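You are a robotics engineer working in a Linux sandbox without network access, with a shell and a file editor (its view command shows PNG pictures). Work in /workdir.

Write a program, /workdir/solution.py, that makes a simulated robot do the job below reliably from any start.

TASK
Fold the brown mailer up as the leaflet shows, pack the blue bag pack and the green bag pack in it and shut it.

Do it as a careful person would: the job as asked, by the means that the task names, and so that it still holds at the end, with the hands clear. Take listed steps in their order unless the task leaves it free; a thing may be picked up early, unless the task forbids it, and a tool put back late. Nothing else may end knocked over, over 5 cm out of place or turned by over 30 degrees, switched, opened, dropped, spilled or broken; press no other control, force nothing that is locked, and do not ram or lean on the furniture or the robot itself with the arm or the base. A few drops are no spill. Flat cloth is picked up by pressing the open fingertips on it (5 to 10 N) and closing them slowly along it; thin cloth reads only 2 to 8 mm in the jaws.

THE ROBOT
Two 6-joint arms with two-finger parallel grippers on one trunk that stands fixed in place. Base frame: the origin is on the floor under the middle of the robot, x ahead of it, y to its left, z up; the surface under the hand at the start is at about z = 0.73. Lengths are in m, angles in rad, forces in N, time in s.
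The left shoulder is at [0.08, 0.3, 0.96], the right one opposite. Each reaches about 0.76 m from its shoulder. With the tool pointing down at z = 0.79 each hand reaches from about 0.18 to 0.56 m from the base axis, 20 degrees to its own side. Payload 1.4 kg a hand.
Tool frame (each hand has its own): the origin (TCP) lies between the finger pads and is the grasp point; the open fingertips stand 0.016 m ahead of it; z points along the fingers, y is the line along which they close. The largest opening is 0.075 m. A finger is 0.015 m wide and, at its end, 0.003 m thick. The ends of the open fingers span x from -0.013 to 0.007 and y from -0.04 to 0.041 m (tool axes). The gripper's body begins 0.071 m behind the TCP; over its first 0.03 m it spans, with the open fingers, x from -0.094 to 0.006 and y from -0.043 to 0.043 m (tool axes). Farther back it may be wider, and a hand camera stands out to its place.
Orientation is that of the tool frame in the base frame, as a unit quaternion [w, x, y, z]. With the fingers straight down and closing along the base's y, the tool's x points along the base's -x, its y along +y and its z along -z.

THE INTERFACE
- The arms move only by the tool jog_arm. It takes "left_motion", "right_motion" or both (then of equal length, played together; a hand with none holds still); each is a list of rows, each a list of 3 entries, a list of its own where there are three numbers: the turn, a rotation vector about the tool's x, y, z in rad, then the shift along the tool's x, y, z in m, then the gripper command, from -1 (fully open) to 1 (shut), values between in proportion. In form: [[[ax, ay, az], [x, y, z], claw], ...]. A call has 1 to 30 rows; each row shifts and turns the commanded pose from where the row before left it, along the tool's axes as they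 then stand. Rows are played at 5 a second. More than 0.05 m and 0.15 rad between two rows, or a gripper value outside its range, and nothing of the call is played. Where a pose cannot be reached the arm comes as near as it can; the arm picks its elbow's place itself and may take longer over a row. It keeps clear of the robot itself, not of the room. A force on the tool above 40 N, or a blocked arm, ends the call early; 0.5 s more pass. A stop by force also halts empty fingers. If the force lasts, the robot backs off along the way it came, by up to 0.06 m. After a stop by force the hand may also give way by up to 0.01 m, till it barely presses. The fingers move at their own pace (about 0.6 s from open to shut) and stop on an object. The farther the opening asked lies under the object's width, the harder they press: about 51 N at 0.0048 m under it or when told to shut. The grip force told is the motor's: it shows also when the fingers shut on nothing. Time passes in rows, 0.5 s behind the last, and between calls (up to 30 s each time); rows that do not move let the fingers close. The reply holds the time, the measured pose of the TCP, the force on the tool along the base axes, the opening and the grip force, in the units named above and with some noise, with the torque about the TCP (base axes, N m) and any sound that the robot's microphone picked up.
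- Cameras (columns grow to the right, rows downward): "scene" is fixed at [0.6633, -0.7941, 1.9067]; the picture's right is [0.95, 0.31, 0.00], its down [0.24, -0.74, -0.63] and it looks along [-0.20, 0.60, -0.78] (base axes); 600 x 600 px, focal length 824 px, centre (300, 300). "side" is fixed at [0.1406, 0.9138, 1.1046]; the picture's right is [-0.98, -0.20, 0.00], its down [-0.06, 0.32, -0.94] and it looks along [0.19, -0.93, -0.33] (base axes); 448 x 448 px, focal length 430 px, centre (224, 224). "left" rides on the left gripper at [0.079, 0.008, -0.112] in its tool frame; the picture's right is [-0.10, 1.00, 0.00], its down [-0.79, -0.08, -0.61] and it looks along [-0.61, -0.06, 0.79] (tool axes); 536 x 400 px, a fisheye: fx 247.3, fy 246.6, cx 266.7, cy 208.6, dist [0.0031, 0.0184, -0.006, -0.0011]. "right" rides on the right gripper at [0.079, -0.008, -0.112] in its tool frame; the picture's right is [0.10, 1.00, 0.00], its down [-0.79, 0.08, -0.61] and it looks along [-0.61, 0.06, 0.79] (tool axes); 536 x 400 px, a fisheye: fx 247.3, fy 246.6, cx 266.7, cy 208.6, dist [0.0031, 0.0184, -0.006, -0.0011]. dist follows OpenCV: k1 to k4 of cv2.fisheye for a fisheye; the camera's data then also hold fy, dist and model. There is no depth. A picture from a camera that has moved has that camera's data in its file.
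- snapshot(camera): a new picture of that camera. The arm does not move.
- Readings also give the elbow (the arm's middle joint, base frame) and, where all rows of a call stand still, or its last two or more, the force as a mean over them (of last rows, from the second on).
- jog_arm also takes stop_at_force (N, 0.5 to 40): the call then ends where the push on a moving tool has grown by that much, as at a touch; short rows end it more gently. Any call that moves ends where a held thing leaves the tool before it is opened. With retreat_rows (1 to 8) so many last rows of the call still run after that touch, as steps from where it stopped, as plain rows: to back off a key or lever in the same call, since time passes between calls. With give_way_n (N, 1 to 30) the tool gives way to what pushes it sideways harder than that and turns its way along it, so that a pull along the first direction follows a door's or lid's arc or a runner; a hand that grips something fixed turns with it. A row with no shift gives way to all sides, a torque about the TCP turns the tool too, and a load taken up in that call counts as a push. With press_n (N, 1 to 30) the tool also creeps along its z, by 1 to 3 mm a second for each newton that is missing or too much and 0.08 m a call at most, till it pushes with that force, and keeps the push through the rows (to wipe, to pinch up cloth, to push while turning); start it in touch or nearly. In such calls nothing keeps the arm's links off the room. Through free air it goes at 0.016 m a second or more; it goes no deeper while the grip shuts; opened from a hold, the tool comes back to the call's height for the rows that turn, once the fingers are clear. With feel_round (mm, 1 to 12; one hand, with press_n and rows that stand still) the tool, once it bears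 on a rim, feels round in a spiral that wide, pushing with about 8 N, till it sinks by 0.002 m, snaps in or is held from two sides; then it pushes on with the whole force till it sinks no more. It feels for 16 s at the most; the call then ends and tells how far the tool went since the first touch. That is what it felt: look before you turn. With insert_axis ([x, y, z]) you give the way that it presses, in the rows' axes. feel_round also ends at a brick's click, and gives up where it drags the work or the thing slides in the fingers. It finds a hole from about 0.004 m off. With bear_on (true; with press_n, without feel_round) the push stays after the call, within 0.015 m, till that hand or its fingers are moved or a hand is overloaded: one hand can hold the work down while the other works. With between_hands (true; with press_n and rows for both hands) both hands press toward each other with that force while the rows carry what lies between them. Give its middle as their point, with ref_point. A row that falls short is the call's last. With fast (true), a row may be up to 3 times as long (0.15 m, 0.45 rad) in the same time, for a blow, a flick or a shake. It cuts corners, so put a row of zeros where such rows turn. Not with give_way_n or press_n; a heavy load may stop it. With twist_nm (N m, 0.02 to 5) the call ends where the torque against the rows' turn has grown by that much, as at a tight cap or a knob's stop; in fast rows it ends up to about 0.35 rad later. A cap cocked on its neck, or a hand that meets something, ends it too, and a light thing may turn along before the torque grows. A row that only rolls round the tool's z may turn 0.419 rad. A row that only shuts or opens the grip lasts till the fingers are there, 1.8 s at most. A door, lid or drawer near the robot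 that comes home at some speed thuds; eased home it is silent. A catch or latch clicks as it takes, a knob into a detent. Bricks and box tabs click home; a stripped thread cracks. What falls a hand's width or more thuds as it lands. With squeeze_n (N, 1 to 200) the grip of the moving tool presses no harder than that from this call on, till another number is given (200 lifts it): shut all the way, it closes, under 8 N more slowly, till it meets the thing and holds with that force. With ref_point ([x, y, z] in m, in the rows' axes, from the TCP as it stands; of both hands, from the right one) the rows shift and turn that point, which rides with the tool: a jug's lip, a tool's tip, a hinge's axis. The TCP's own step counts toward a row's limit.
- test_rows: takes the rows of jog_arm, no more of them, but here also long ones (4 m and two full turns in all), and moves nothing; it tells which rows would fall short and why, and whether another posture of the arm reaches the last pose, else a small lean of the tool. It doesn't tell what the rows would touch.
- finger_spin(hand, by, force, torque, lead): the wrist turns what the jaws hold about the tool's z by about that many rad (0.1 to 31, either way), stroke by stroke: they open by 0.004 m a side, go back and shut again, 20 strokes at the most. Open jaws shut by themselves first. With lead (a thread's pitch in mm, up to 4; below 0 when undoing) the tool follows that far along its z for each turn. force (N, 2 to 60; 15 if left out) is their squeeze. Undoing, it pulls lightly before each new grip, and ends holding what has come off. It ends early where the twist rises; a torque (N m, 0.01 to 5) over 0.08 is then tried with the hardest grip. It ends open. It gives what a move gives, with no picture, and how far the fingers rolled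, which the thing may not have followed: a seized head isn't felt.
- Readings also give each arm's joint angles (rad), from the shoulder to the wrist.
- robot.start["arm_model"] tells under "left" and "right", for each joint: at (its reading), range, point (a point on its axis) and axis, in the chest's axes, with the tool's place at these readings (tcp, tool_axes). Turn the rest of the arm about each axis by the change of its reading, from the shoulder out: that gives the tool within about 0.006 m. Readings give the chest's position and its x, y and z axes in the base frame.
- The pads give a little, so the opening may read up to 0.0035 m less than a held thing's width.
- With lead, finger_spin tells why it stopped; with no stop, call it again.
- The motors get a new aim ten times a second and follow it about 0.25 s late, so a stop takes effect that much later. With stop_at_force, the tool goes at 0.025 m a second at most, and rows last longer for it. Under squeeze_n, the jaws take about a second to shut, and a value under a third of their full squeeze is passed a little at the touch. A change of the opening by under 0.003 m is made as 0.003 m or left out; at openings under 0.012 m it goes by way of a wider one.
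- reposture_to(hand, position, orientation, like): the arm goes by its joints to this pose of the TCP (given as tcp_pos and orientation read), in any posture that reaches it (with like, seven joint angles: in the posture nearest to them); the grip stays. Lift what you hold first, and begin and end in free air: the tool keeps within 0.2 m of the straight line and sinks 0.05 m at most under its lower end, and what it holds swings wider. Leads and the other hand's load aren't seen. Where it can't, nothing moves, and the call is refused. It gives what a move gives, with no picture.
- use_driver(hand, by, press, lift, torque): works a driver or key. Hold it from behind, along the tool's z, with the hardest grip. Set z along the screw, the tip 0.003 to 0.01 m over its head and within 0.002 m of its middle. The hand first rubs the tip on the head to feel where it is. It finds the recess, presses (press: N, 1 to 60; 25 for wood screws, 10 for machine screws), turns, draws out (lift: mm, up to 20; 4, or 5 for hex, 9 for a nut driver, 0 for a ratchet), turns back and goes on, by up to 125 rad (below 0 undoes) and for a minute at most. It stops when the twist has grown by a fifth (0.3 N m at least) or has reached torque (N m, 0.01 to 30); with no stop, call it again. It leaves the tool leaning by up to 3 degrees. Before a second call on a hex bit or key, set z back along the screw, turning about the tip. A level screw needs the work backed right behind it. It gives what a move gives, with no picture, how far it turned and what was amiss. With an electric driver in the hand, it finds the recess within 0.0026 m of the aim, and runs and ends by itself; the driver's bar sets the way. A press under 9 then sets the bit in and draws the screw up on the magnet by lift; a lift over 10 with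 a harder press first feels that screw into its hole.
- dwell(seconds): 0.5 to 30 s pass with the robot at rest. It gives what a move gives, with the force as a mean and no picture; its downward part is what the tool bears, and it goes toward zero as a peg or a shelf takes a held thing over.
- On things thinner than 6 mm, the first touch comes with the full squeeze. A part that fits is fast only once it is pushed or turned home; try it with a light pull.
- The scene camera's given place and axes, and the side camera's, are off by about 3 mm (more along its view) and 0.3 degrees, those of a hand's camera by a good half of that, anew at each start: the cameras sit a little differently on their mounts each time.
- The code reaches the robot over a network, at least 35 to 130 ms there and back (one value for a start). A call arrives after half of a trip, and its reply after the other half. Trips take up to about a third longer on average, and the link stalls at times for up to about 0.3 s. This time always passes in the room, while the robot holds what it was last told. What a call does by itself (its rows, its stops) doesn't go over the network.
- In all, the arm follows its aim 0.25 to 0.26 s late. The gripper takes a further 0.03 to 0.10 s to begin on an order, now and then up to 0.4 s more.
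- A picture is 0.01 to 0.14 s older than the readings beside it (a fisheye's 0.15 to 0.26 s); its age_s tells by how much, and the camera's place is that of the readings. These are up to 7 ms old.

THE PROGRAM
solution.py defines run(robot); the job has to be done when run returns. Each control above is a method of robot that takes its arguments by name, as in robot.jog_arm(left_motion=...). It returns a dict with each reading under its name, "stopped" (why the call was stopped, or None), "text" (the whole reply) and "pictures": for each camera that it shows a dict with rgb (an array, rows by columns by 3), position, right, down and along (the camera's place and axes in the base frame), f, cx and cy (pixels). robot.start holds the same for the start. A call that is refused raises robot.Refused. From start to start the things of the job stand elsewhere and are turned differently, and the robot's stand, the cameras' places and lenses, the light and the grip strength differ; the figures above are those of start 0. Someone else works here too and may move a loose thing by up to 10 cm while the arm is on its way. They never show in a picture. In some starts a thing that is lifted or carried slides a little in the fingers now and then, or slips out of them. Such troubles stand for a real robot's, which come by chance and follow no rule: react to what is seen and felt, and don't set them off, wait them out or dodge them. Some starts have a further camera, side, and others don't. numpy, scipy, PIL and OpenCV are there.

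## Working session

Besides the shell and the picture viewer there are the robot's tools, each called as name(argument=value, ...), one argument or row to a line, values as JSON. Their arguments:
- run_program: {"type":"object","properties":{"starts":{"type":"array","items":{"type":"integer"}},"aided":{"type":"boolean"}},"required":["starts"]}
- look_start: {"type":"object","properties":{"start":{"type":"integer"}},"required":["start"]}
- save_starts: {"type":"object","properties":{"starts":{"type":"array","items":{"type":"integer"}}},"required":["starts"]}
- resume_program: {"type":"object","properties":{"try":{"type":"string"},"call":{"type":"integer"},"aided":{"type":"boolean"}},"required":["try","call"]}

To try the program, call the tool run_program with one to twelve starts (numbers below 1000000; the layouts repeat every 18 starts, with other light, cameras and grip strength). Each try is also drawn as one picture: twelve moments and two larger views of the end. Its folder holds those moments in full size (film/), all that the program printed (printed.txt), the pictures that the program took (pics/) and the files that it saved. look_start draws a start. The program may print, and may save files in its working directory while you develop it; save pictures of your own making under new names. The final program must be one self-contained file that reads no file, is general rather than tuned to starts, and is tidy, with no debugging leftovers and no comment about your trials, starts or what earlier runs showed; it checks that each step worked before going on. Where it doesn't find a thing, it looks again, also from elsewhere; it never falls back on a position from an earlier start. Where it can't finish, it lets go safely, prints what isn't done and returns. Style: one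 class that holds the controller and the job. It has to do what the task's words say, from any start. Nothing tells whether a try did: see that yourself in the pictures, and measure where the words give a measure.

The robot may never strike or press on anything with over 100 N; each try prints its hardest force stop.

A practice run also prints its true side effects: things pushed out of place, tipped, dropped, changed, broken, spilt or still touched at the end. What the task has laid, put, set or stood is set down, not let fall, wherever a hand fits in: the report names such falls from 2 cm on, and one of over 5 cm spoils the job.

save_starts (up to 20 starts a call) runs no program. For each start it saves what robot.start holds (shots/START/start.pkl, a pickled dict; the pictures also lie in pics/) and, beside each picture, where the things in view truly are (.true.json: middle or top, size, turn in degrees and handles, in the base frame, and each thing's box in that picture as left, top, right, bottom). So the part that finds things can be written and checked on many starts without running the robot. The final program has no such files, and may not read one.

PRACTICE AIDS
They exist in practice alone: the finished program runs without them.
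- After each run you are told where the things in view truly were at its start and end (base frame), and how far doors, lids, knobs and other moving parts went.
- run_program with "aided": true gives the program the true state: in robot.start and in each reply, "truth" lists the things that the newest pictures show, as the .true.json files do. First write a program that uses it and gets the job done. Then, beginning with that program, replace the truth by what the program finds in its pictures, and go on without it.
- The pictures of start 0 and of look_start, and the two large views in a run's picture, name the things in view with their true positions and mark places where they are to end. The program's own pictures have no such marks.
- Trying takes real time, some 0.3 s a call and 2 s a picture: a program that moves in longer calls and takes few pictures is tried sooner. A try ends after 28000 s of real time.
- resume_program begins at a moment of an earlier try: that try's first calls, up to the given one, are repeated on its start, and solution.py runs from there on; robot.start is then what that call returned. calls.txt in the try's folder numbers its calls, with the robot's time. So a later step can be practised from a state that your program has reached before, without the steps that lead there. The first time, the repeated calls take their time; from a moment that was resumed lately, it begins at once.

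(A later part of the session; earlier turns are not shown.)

View /workdir/m126_end.png

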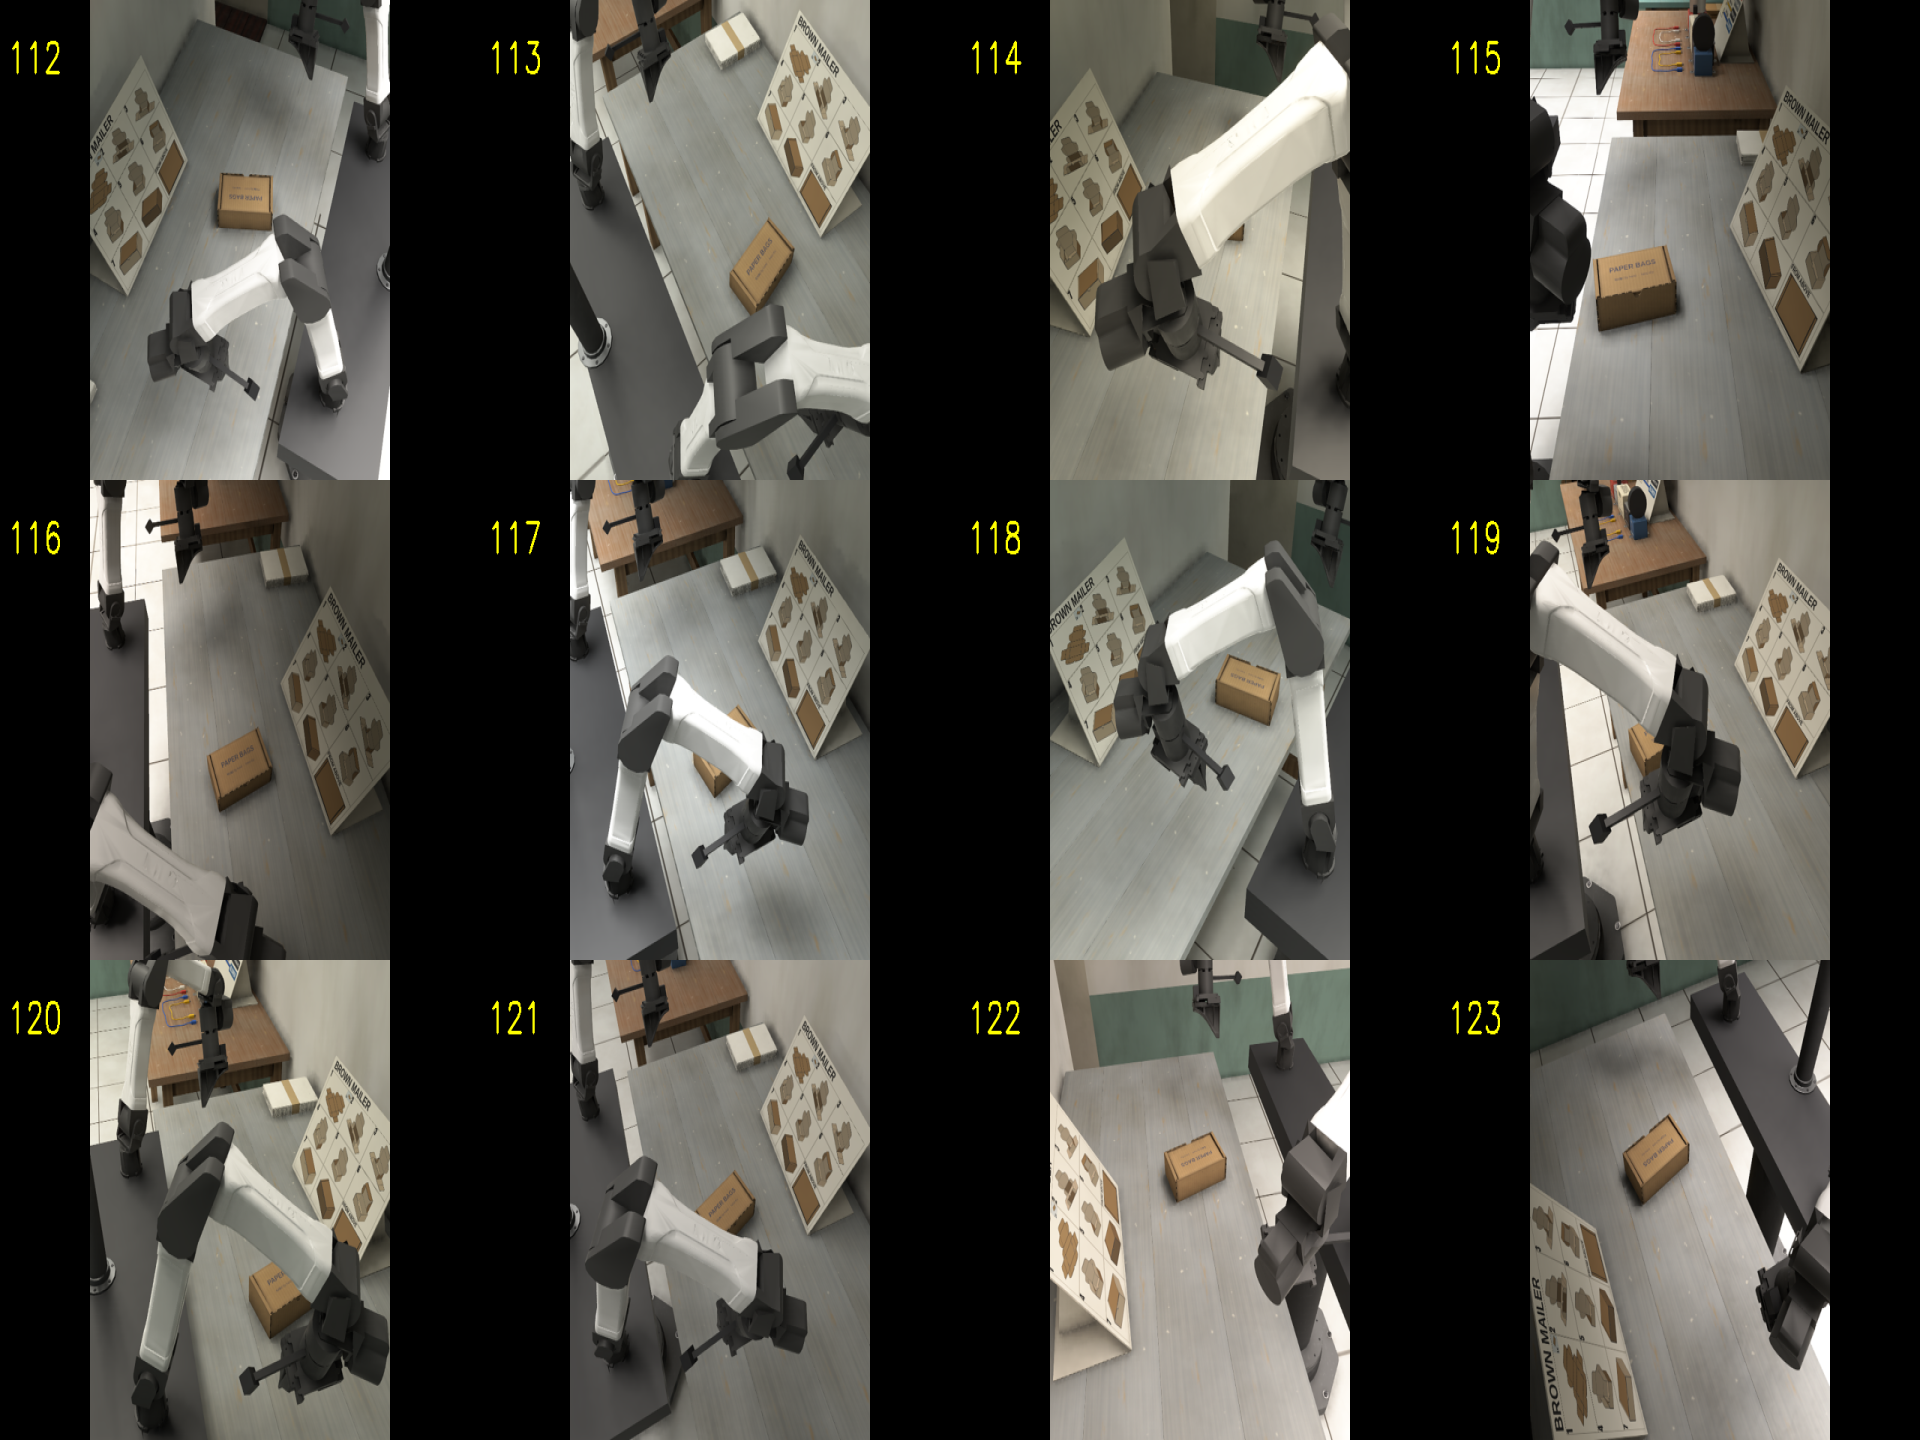

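```bash
cd /workdir && sed -n 1,420p solution.py
```

```text
"""Fold the brown mailer, pack the two bag packs in it and shut it.

The job is described in millimetres and degrees in the mailer's own frame: the origin lies
on the table under the middle of the base, X points to the lid, Y to the left of it, Z up.
The arms are described in metres and radians in the robot's base frame.
"""
import re
from contextlib import suppress
from types import SimpleNamespace

import cv2
import numpy as np

LEFT, RIGHT = 1, -1
NAME = {LEFT: 'left', RIGHT: 'right'}
DEG = np.pi / 180
TABLE = 0.730
DOWN = np.diag([-1.0, 1.0, -1.0])

# Arm: the six moving joints, their stiffness, and the lag that friction and sag give them.
JOINTS = [0, 1, 3, 4, 5, 6]
STIFFNESS = np.array([80, 80, 80, 10, 10, 10.0])
FRICTION = np.array([0.43, 1.5, 1.0, 0.7, 0.72, 0.85]) * DEG
SAG = np.array([0, -0.3, 0, 0, 0, 0]) * DEG
MID_POSTURE = np.array([0.5, 0.8, 1.3, 0.7, 1.6, 0])

# Errors of an arm, as expected value and spread: joint offsets (6), shift and tilt of the
# shoulder (3 + 3), shift and tilt of the camera (3 + 3), backlash (6), joint scale (6).
ERROR_MEAN = np.r_[np.array([0, 1.1, 0, 0, 0, 0]) * DEG, -0.003, 0, 0, 0, -DEG, 0, np.zeros(6),
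                   np.array([0.2, 0.1, 0.1, 0.2, 0.2, 0.15]) * DEG, 0, 0.005, 0.001, -0.004, -0.004, -0.002]
ERROR_SPREAD = np.r_[np.array([0.6, 0.6, 0.7, 3.5, 1.2, 3]) * DEG, 0.02, 0.008, 0.005, np.array([0.3, 0.3, 0.5]) * DEG,
                     0.0014, 0.0014, 0.0025, [0.25 * DEG] * 3, [0.06 * DEG] * 3, [0.12 * DEG] * 3, [0.003] * 6]


def rot(vector):
    return cv2.Rodrigues(np.array(vector, float))[0]


def rotvec(R):
    v = np.array([R[2, 1] - R[1, 2], R[0, 2] - R[2, 0], R[1, 0] - R[0, 1]]) / 2
    sine, cosine = np.linalg.norm(v), (np.trace(R) - 1) / 2
    if sine < 1e-6:
        return v if cosine > 0 else cv2.Rodrigues(R)[0].ravel()
    return v * np.arctan2(sine, cosine) / sine


def quaternion_matrix(q):
    q = np.array(q, float) / np.linalg.norm(q)
    K = np.cross(np.eye(3), q[1:])
    return np.eye(3) + 2 * q[0] * K + 2 * K @ K


def matrix_quaternion(R):
    half = rotvec(R) / 2
    angle = np.linalg.norm(half)
    return [float(np.cos(angle)), *(half * np.sinc(angle / np.pi)).tolist()]


def spin(degrees):
    return rot([0, 0, degrees * DEG])


def wrap(degrees):
    return (degrees + 180) % 360 - 180


def attitude(heel, roll=0, pitch=0):
    """A hand that points down, its heel toward the given azimuth, then rolled and pitched."""
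    return spin(heel) @ rot([roll * DEG, 0, 0]) @ rot([0, pitch * DEG, 0]) @ DOWN


def fingertip(side=0, width=0):
    """The end of one finger (side +-1) or the point between both, in the tool's frame."""
    return np.array([0.5, side * (width / 2 + 1), 16.0])


def panel_table():
    """name: (parent, point on the crease, axis of the fold, outline when flat)."""
    table = {
        'base': (None, None, None, [(-54, -93), (54, -93), (54, 93), (-54, 93)]),
        'front': ('base', (-54, 0), (0, 1), [(-113, -90), (-54, -90), (-54, 90), (-113, 90)]),
        'back': ('base', (54, 0), (0, -1), [(54, -90), (113, -90), (113, 90), (54, 90)]),
        'lid': ('back', (113, 0), (0, -1), [(113, -82), (217.4, -82), (217.4, 82), (113, 82)]),
        'tuck': ('lid', (217.4, 0), (0, -1), [(217.4, -78), (253, -78), (265, -73), (269.5, -62),
                                              (269.5, 62), (265, 73), (253, 78), (217.4, 78)])}
    ear = [(57, 90), (111, 90), (110, 116), (95, 140), (60, 140), (57.5, 137)]
    wing = [(113.5, 82), (210.5, 82), (192, 132.5), (158, 132.5), (142, 122), (129, 110), (120, 98)]
    for side in (LEFT, RIGHT):
        for name, parent, crease, outline in (
                ('front ear', 'front', 90, [(-x, y) for x, y in ear[::-1]]),
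                ('back ear', 'back', 90, ear),
                ('outer', 'base', 93, [(-55.5, 93), (55.5, 93), (55.5, 152.5), (-55.5, 152.5)]),
                ('top', ('outer', side), 152.5, [(-51.5, 152.5), (51.5, 152.5), (51.5, 159), (-51.5, 159)]),
                ('inner', ('top', side), 159, [(-51.5, 159), (51.5, 159), (49, 217), (-49, 217)]),
                ('wing', 'lid', 82, wing)):
            table[name, side] = (parent, (0, side * crease), (side, 0),
                                 [(x, side * y) for x, y in outline[::side]])
    return table


def rim_points(outline, height=0, inset=0):
    """Points every few mm along an outline, and its direction at each but the corners."""
    points, directions = [], []
    corners = np.c_[outline, np.full(len(outline), height)]
    for a, b in zip(corners, np.roll(corners, -1, 0)):
        count, along = int(np.linalg.norm(b - a) / 6) + 1, (b - a) / np.linalg.norm(b - a)
        points += [a + (b - a) * i / count + inset * np.cross([0, 0, 1], along) for i in range(count)]
        directions += [along * (i > 0) for i in range(count)]
    return np.array(points), np.array(directions)


def side_folds(side, state):
    return {(part, side): angle for part, angle in zip(('outer', 'top', 'inner'), state)}


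def panel_poses(angles):
    """Turn and shift that take each panel from the flat blank to its folded place."""
    poses = {'base': (np.eye(3), np.array([0, 0, 1.5]))}
    for name, (parent, crease, axis, _) in list(PANELS.items())[1:]:
        (R, t), fold, crease = poses[parent], rot(np.r_[axis, 0] * angles[name] * DEG), np.r_[crease, 0]
        poses[name] = R @ fold, R @ (crease - fold @ crease) + t
    return poses


def flat_shape(points, margin=0):
    """Which points (X, Y) lie on the flat blank, grown by a margin."""
    image = np.zeros((700, 700), np.uint8)
    for *_, outline in PANELS.values():
        cv2.fillPoly(image, [np.round(np.add(outline, 350)).astype(np.int32)], 1)
    image = cv2.morphologyEx(image, cv2.MORPH_CLOSE, np.ones((5, 5)))
    depth = cv2.distanceTransform(image, cv2.DIST_L2, 5) - cv2.distanceTransform(1 - image, cv2.DIST_L2, 5)
    index = np.clip(np.round(points[..., :2] + 350), 0, 699).astype(int)
    return depth[index[..., 1], index[..., 0]] > -margin


def project(view, points):
    """Pixels of points given in mm in the base frame, with z counted from the table."""
    x, y, z = np.moveaxis((points - view.origin) @ view.axes, -1, 0)
    lens = view.lens
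    if lens.get('model') == 'fisheye':
        radius = np.hypot(x, y) + 1e-9
        angle = np.minimum(np.arctan2(radius, z), 1.6)
        scale = angle * np.polyval([*lens['dist'][::-1], 1], angle ** 2) / radius
    else:
        scale = 1 / np.maximum(z, 1)
    return np.stack([lens['cx'] + lens['f'] * x * scale, lens['cy'] + lens.get('fy', lens['f']) * y * scale], -1)


def pixel_rays(view, step):
    """The direction, near enough, in which every few pixels look."""
    lens = view.lens
    v, u = np.mgrid[step // 2:view.light.shape[0]:step, step // 2:view.light.shape[1]:step]
    x, y = (u - lens['cx']) / lens['f'], (v - lens['cy']) / lens['f']
    radius = np.hypot(x, y) + 1e-9
    angle = radius if lens.get('model') == 'fisheye' else np.arctan(radius)
    return np.stack([x / radius * np.sin(angle), y / radius * np.sin(angle), np.cos(angle)], -1) @ view.axes.T


def sample(image, pixels):
    """The image at pixels (rows x columns x 2), NaN outside it."""
    return cv2.remap(image, pixels.astype(np.float32), None, cv2.INTER_LINEAR, borderValue=(np.nan,) * 4)


def silhouette(view, rims):
    """The pixels that the panels with these rims cover."""
    cover = np.zeros(view.light.shape, np.float32)
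    ends = np.cumsum([len(points) for faces in RIMS.values() for points, _ in faces])
    for polygon in np.split(project(view, rims), ends[:-1]):
        cv2.fillPoly(cover, [np.clip(polygon * 8, -1e5, 1e5).astype(np.int32)], 1, shift=3)
    return cover


def plan_grid(step, near, far, left, height=0):
    x, y = np.meshgrid(np.arange(near, far, step), np.arange(-left, left + 1, step), indexing='ij')
    return np.stack([x, y, np.full(x.shape, height)], -1).astype(float)


def jacobian(function, x, steps):
    """The value, and its change for one step of each variable."""
    value = function(x)
    return value, np.array([(function(x + step * 0.01) - value) * 100 for step in np.diag(steps)]).T


PANELS = panel_table()
RIMS = {name: [rim_points(panel[3], face) for face in (-1.5, 1.5)] for name, panel in PANELS.items()}
PACK_TINT = {'blue': np.array([-0.5, 0, 0.5]), 'green': np.array([-1, 2, -1]) / 3}
SEATED = (90, 80, 99)
SIDE_STATES = [SEATED, (0, 0, 0), (15, 2, 2), (30, 5, 5), (50, 10, 8), (51, 35, 30), (51, 43, 55), (52, 45, 70)]
LEAN = 2.2
ATTEMPTS = 5
BLANK_MIDDLE = np.array([55.0, 0, 0])
SURVEY_TURNS = [(0, 0, -10), (-65, -30, -10), (75, 30, -10), (75, -30, 0), (30, 0, -40), (-50, 40, -30), (-85, 0, -30)]


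class Trouble(Exception):
    """A step did not go as planned."""


class MailerJob:
    def __init__(self, robot):
        self.robot = robot
        self.reading = robot.start
        self.links, self.command, self.width, self.target, self.aim = {}, {}, {}, {}, {}
        self.heading, self.load, self.error, self.sightings = {}, {}, {}, {}
        for hand, name in NAME.items():
            self.links[hand] = self.measure_links(robot.start['arm_model'][name])
            self.error[hand] = ERROR_MEAN.copy()
            self.sightings[hand] = []
            self.width[hand] = 75.0
            self.rest_here(hand)
        self.clicks, self.packs, self.adrift = 0, {}, set()
        self.place, self.held_place = np.zeros(3), np.zeros(3)
        self.angle, self.loose = dict.fromkeys(PANELS, 0.0), ()
        self.mirror, self.holder, self.attempt = 1, None, 0
        self.depth = self.limit = None

    # ------------------------------------------------------------------ kinematics

    def measure_links(self, model):
        chest = np.array([0, 0, 0.96])
        axes = np.array(model['axis'])[JOINTS]
        u, _, v = np.linalg.svd(np.array(model['tool_axes']).T)
        links = dict(at=np.array(model['at'])[JOINTS], range=np.array(model['range'])[JOINTS],
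                     points=np.array(model['point'])[JOINTS] + chest,
                     axes=axes / np.linalg.norm(axes, axis=1)[:, None],
                     tcp=np.array(model['tcp']) + chest, tool=u @ v)
        posture = np.array([0, 0.5, 1.5, 1.0, np.pi / 2, 0])
        p, R, points, axes = self.chain(links, posture)
        along = np.linalg.lstsq(np.c_[axes[4], -axes[5]], points[5] - points[4], rcond=None)[0][0]
        wrist = points[4] + axes[4] * along
        plane = np.r_[points[1:4], [wrist]] @ [1, 0, 1j] - points[0, 0]
        links.update(posture=posture, wrist=R.T @ (wrist - p), shoulder=plane[0], bones=np.diff(plane),
                     pitch=np.arctan2(R[0, 2], -R[2, 2]),
                     signs=np.sign([axes[0, 2], *-axes[1:4, 1], axes[4, 0], -axes[5, 2]]))
        return links

    @staticmethod
    def chain(links, q):
        """The tool's nominal pose, and a point on each joint's axis with its direction."""
        R, t, points, axes = np.eye(3), np.zeros(3), [], []
        for point, axis, turn in zip(links['points'], links['axes'], q - links['at']):
            points.append(R @ point + t)
            axes.append(R @ axis)
            step = rot(axis * turn)
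            R, t = R @ step, t + R @ (point - step @ point)
        return R @ links['tcp'] + t, R @ links['tool'], np.array(points), np.array(axes)

    @staticmethod
    def unchain(links, p, R):
        """Joint angles for a nominal pose, elbow up; too far a pose overstretches the elbow."""
        wrist = p + R @ links['wrist']
        out = wrist[:2] - links['points'][0, :2]
        azimuth = np.arctan2(out[1], out[0])
        M = rot([0, 0, -azimuth]) @ R
        roll, pitch = np.arcsin(np.clip(M[1, 2], -1, 1)), np.arctan2(M[0, 2], -M[2, 2])
        twist = attitude(0, roll / DEG).T @ rot([0, pitch, 0]) @ M
        pitch -= links['pitch']
        upper, fore, offset = links['bones']
        span = complex(np.hypot(*out), wrist[2]) - links['shoulder'] - offset * np.exp(1j * pitch)
        a, b = abs(upper), abs(fore)
        cosine = max((abs(span) ** 2 - a * a - b * b) / (2 * a * b), -1)
        elbow = np.arccos(cosine) if cosine < 1 else -np.sqrt(2 * cosine - 2)
        lift = np.angle(span) + np.arctan2(b * np.sin(elbow), a + b * np.cos(elbow))
        first, second = lift - np.angle(upper), lift - elbow - np.angle(fore)
        turns = [azimuth, first, second - first, pitch - second, roll, np.arctan2(twist[1, 0], twist[0, 0])]
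        return links['posture'] + links['signs'] * turns

    def true_pose(self, hand, angles, error=None):
        e = self.error[hand] if error is None else error
        links = self.links[hand]
        p, R = self.chain(links, angles + e[:6] + e[24:] * (angles - MID_POSTURE))[:2]
        tilt, root = rot(e[9:12]), links['points'][0]
        return tilt @ (p - root) + root + e[6:9], tilt @ R

    def angles_for(self, hand, p, R):
        e, links = self.error[hand], self.links[hand]
        tilt, root = rot(e[9:12]), links['points'][0]
        q = self.unchain(links, tilt.T @ (p - root - e[6:9]) + root, tilt.T @ R)
        return (q - e[:6] + e[24:] * MID_POSTURE) / (1 + e[24:])

    def slack(self, hand, angles):
        """How far the nearest joint is from its end stop."""
        low, high = self.links[hand]['range'].T
        return min((angles - low).min(), (high - angles).min())

    def balls(self, hand, angles, width):
        """Spheres (x, y, z above the table, radius; mm) that cover the hand and the arm."""
        p, R, points, axes = self.chain(self.links[hand], angles)
        finger = np.array([(0, 1, 12, 6), (-5, 2, 3, 11), (-10, 3, -8, 16), (-18, 5, -22, 23),
                           (-45, 7, -35, 21), (-15, 9, -47, 22), (-78, 9, -46, 21)]) + [0, width / 2, 0, 0]
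        half = np.vstack([finger, [(-18, 22, -72, 26), (-70, 22, -72, 26)]])
        tool = np.vstack([half, half * [1, -1, 1, 1], [(-44, 0, z, 31) for z in (-110, -145, -180)],
                          [(20, 0, -120, 10), (50, 0, -120, 10), (83, 8 * hand, -119, 18)]])
        wrist = R @ [-44, 0, -167]
        shoulder, elbow, pitch, roll = (points[1:5] - p) * 1000
        motor = (roll - wrist) / np.linalg.norm(roll - wrist)
        crook = pitch + rot(0.24 * axes[2]) @ (elbow - pitch)
        limbs = [(wrist + 35 * motor, wrist + 72 * motor, 2, 38), (pitch, wrist + 45 * motor, 2, 40),
                 (crook, pitch, 7, 38), (shoulder, elbow, 7, 42)]
        balls = np.vstack([np.c_[tool[:, :3] @ R.T, tool[:, 3]]] +
                          [np.c_[np.linspace(a, b, count), [radius] * count] for a, b, count, radius in limbs])
        p_true, R_true = self.true_pose(hand, angles)
        balls[:, :3] = balls[:, :3] @ R @ R_true.T + (p_true - [0, 0, TABLE]) * 1000
        return balls

    def posture(self, hand, leg):
        return self.angles_for(hand, leg['p'] - leg['R'] @ leg['by'], leg['R'])

    def ease(self, hand, leg):
        """How comfortably the arm reaches a leg's end, clear of its stand: above 0.2 is good."""
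        angles = self.posture(hand, leg)
        x, y, z, radius = self.balls(hand, angles, leg['width'] or 0)[:-7].T
        stand = np.linalg.norm(np.clip([x - 166, np.abs(y) - 430, np.abs(z - 90) - 35], 0, None), axis=0) - radius
        return min(self.slack(hand, angles), angles[2] - 0.25, stand.min() / 100)

    def read_joints(self, hand):
        return np.array(self.reading[NAME[hand] + '_joint angles'])[JOINTS]

    def read_pose(self, hand):
        return (np.array(self.reading[NAME[hand] + '_tcp_pos']),
                quaternion_matrix(self.reading[NAME[hand] + '_orientation']))

    def read_width(self, hand):
        return self.reading[NAME[hand] + '_grip_width'] * 1000

    def sensed_pose(self, hand, q=None, lag=None, error=None):
        """Where the tool truly is, from the motors' angles and the way they are pulled."""
        if q is None:
            q = self.read_joints(hand)
            lag = self.target[hand] - q
        e = self.error[hand] if error is None else error
        return self.true_pose(hand, q - e[18:24] * np.tanh(lag / (0.6 * FRICTION)), e)

    # ---------------------------------------------------------------------- motion

    def rest_here(self, hand):
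        """The robot has taken the measured pose as its command."""
        self.command[hand] = self.read_pose(hand)
        self.target[hand] = self.read_joints(hand)
        self.aim[hand] = self.read_joints(hand)
        self.heading[hand] = np.zeros(6)
        self.load[hand] = np.zeros(6)

    def frame(self, place=None, mirror=None):
        """Axes and origin of the mailer's frame; mirrored work has its Y reversed."""
        x, y, turn = self.place if place is None else place
        return spin(turn) * [1, mirror or self.mirror, 1], np.array([x / 1000, y / 1000, TABLE])

    def leg(self, point, turn, width=None, by=fingertip(), push=(0, 0, 0), at=None,
            pace=20, rows=None, place=None, mirror=None):
        """One straight move of the tool point `by` to `point`, pushing with `push` through `at`."""
        axes, origin = self.frame(place, mirror)
        flip = np.array([1, mirror or self.mirror, 1])
        R = axes @ (attitude(*turn) if len(np.shape(turn)) == 1 else turn) * flip
        by = by * flip / 1000
        p = axes @ point / 1000 + origin
        force = axes @ push
        lever = R @ by + (0 if at is None else axes @ np.subtract(at, point) / 1000)
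        return dict(p=p, R=R, width=width, by=by, load=np.r_[force, np.cross(lever, force)],
                    pace=pace / 1000, rows=rows)

    def route(self, hand, legs):
        """Joint angles, opening and load for each row along the legs."""
        angles, width, load = self.aim[hand], self.width[hand], self.load[hand]
        steps = []
        for leg in legs:
            p0, R0 = self.true_pose(hand, angles)
            by, turn = leg['by'], rotvec(R0.T @ leg['R'])
            shift = leg['p'] - p0 - R0 @ by
            width = width if leg['width'] is None else leg['width']
            first, last = angles, self.posture(hand, leg)
            rows = leg['rows'] or int(max(np.linalg.norm(shift) / leg['pace'],
                                          np.abs(last - first).max() / (5 * leg['pace']))) + 1
            for t in np.arange(1, rows + 1) / rows:
                if leg.get('swing'):
                    angles = first + (last - first) * t
                else:
                    R = R0 @ rot(turn * t)
                    angles = self.angles_for(hand, p0 + R0 @ by + shift * t - R @ by, R)
                steps.append((angles, width, load + (leg['load'] - load) * t))
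            load = leg['load']
        return steps

    def go(self, legs, rest=0, **options):
        """Play the legs of one hand or both, and then some rows at rest."""
        routes = {hand: self.route(hand, way if isinstance(way, list) else [way]) for hand, way in legs.items()}
        if any(self.slack(hand, step[0]) < -0.05 for hand in routes for step in routes[hand]):
            raise Trouble('a pose is out of reach')
        steps = [{hand: route[min(i, len(route) - 1)] for hand, route in routes.items()}
                 for i in range(max(map(len, routes.values())) + rest)]
        while steps:
            steps = self.play(steps, options)

    def play(self, steps, options):
        """Send as many steps as fit into one call, and return those that are left."""
        rows, step_of_row = {hand: [] for hand in steps[0]}, []
        idle = {hand: (self.aim[hand], self.width[hand], self.load[hand]) for hand in NAME}
        for index, step in enumerate(steps):
            poses = {hand: self.lead(hand, *step[hand]) for hand in step}
            parts = 1 + int(max(max(np.linalg.norm(p - self.command[hand][0]) / 0.048,
                                    np.linalg.norm(rotvec(self.command[hand][1].T @ R)) / 0.145)
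                                for hand, (p, R) in poses.items()))
            if len(step_of_row) + parts > 30:
                break
            step_of_row += [index] * parts
            for left in range(parts, 0, -1):
                for hand, (p, R) in poses.items():
                    p0, R0 = self.command[hand]
                    shift, turn = (p - p0) / left, rotvec(R0.T @ R) / left
                    rows[hand].append([turn.tolist(), (R0.T @ shift).tolist(), 1 - self.width[hand] / 37.5])
                    self.command[hand] = (p0 + shift, R0 @ rot(turn))
        stop = self.send(rows, options)
        if not stop:
            return steps[step_of_row[-1] + 1:]
        brushed = re.search(r'row (\d+) \((\w+) hand\): the held thing left', stop)
        if brushed:
            index = step_of_row[min(int(brushed[1]), len(step_of_row)) - 1]
            rest = [{**idle, **step} for step in steps[index:]]
            if rest[0][LEFT if brushed[2] == 'left' else RIGHT][1] > 0:
                return rest
```

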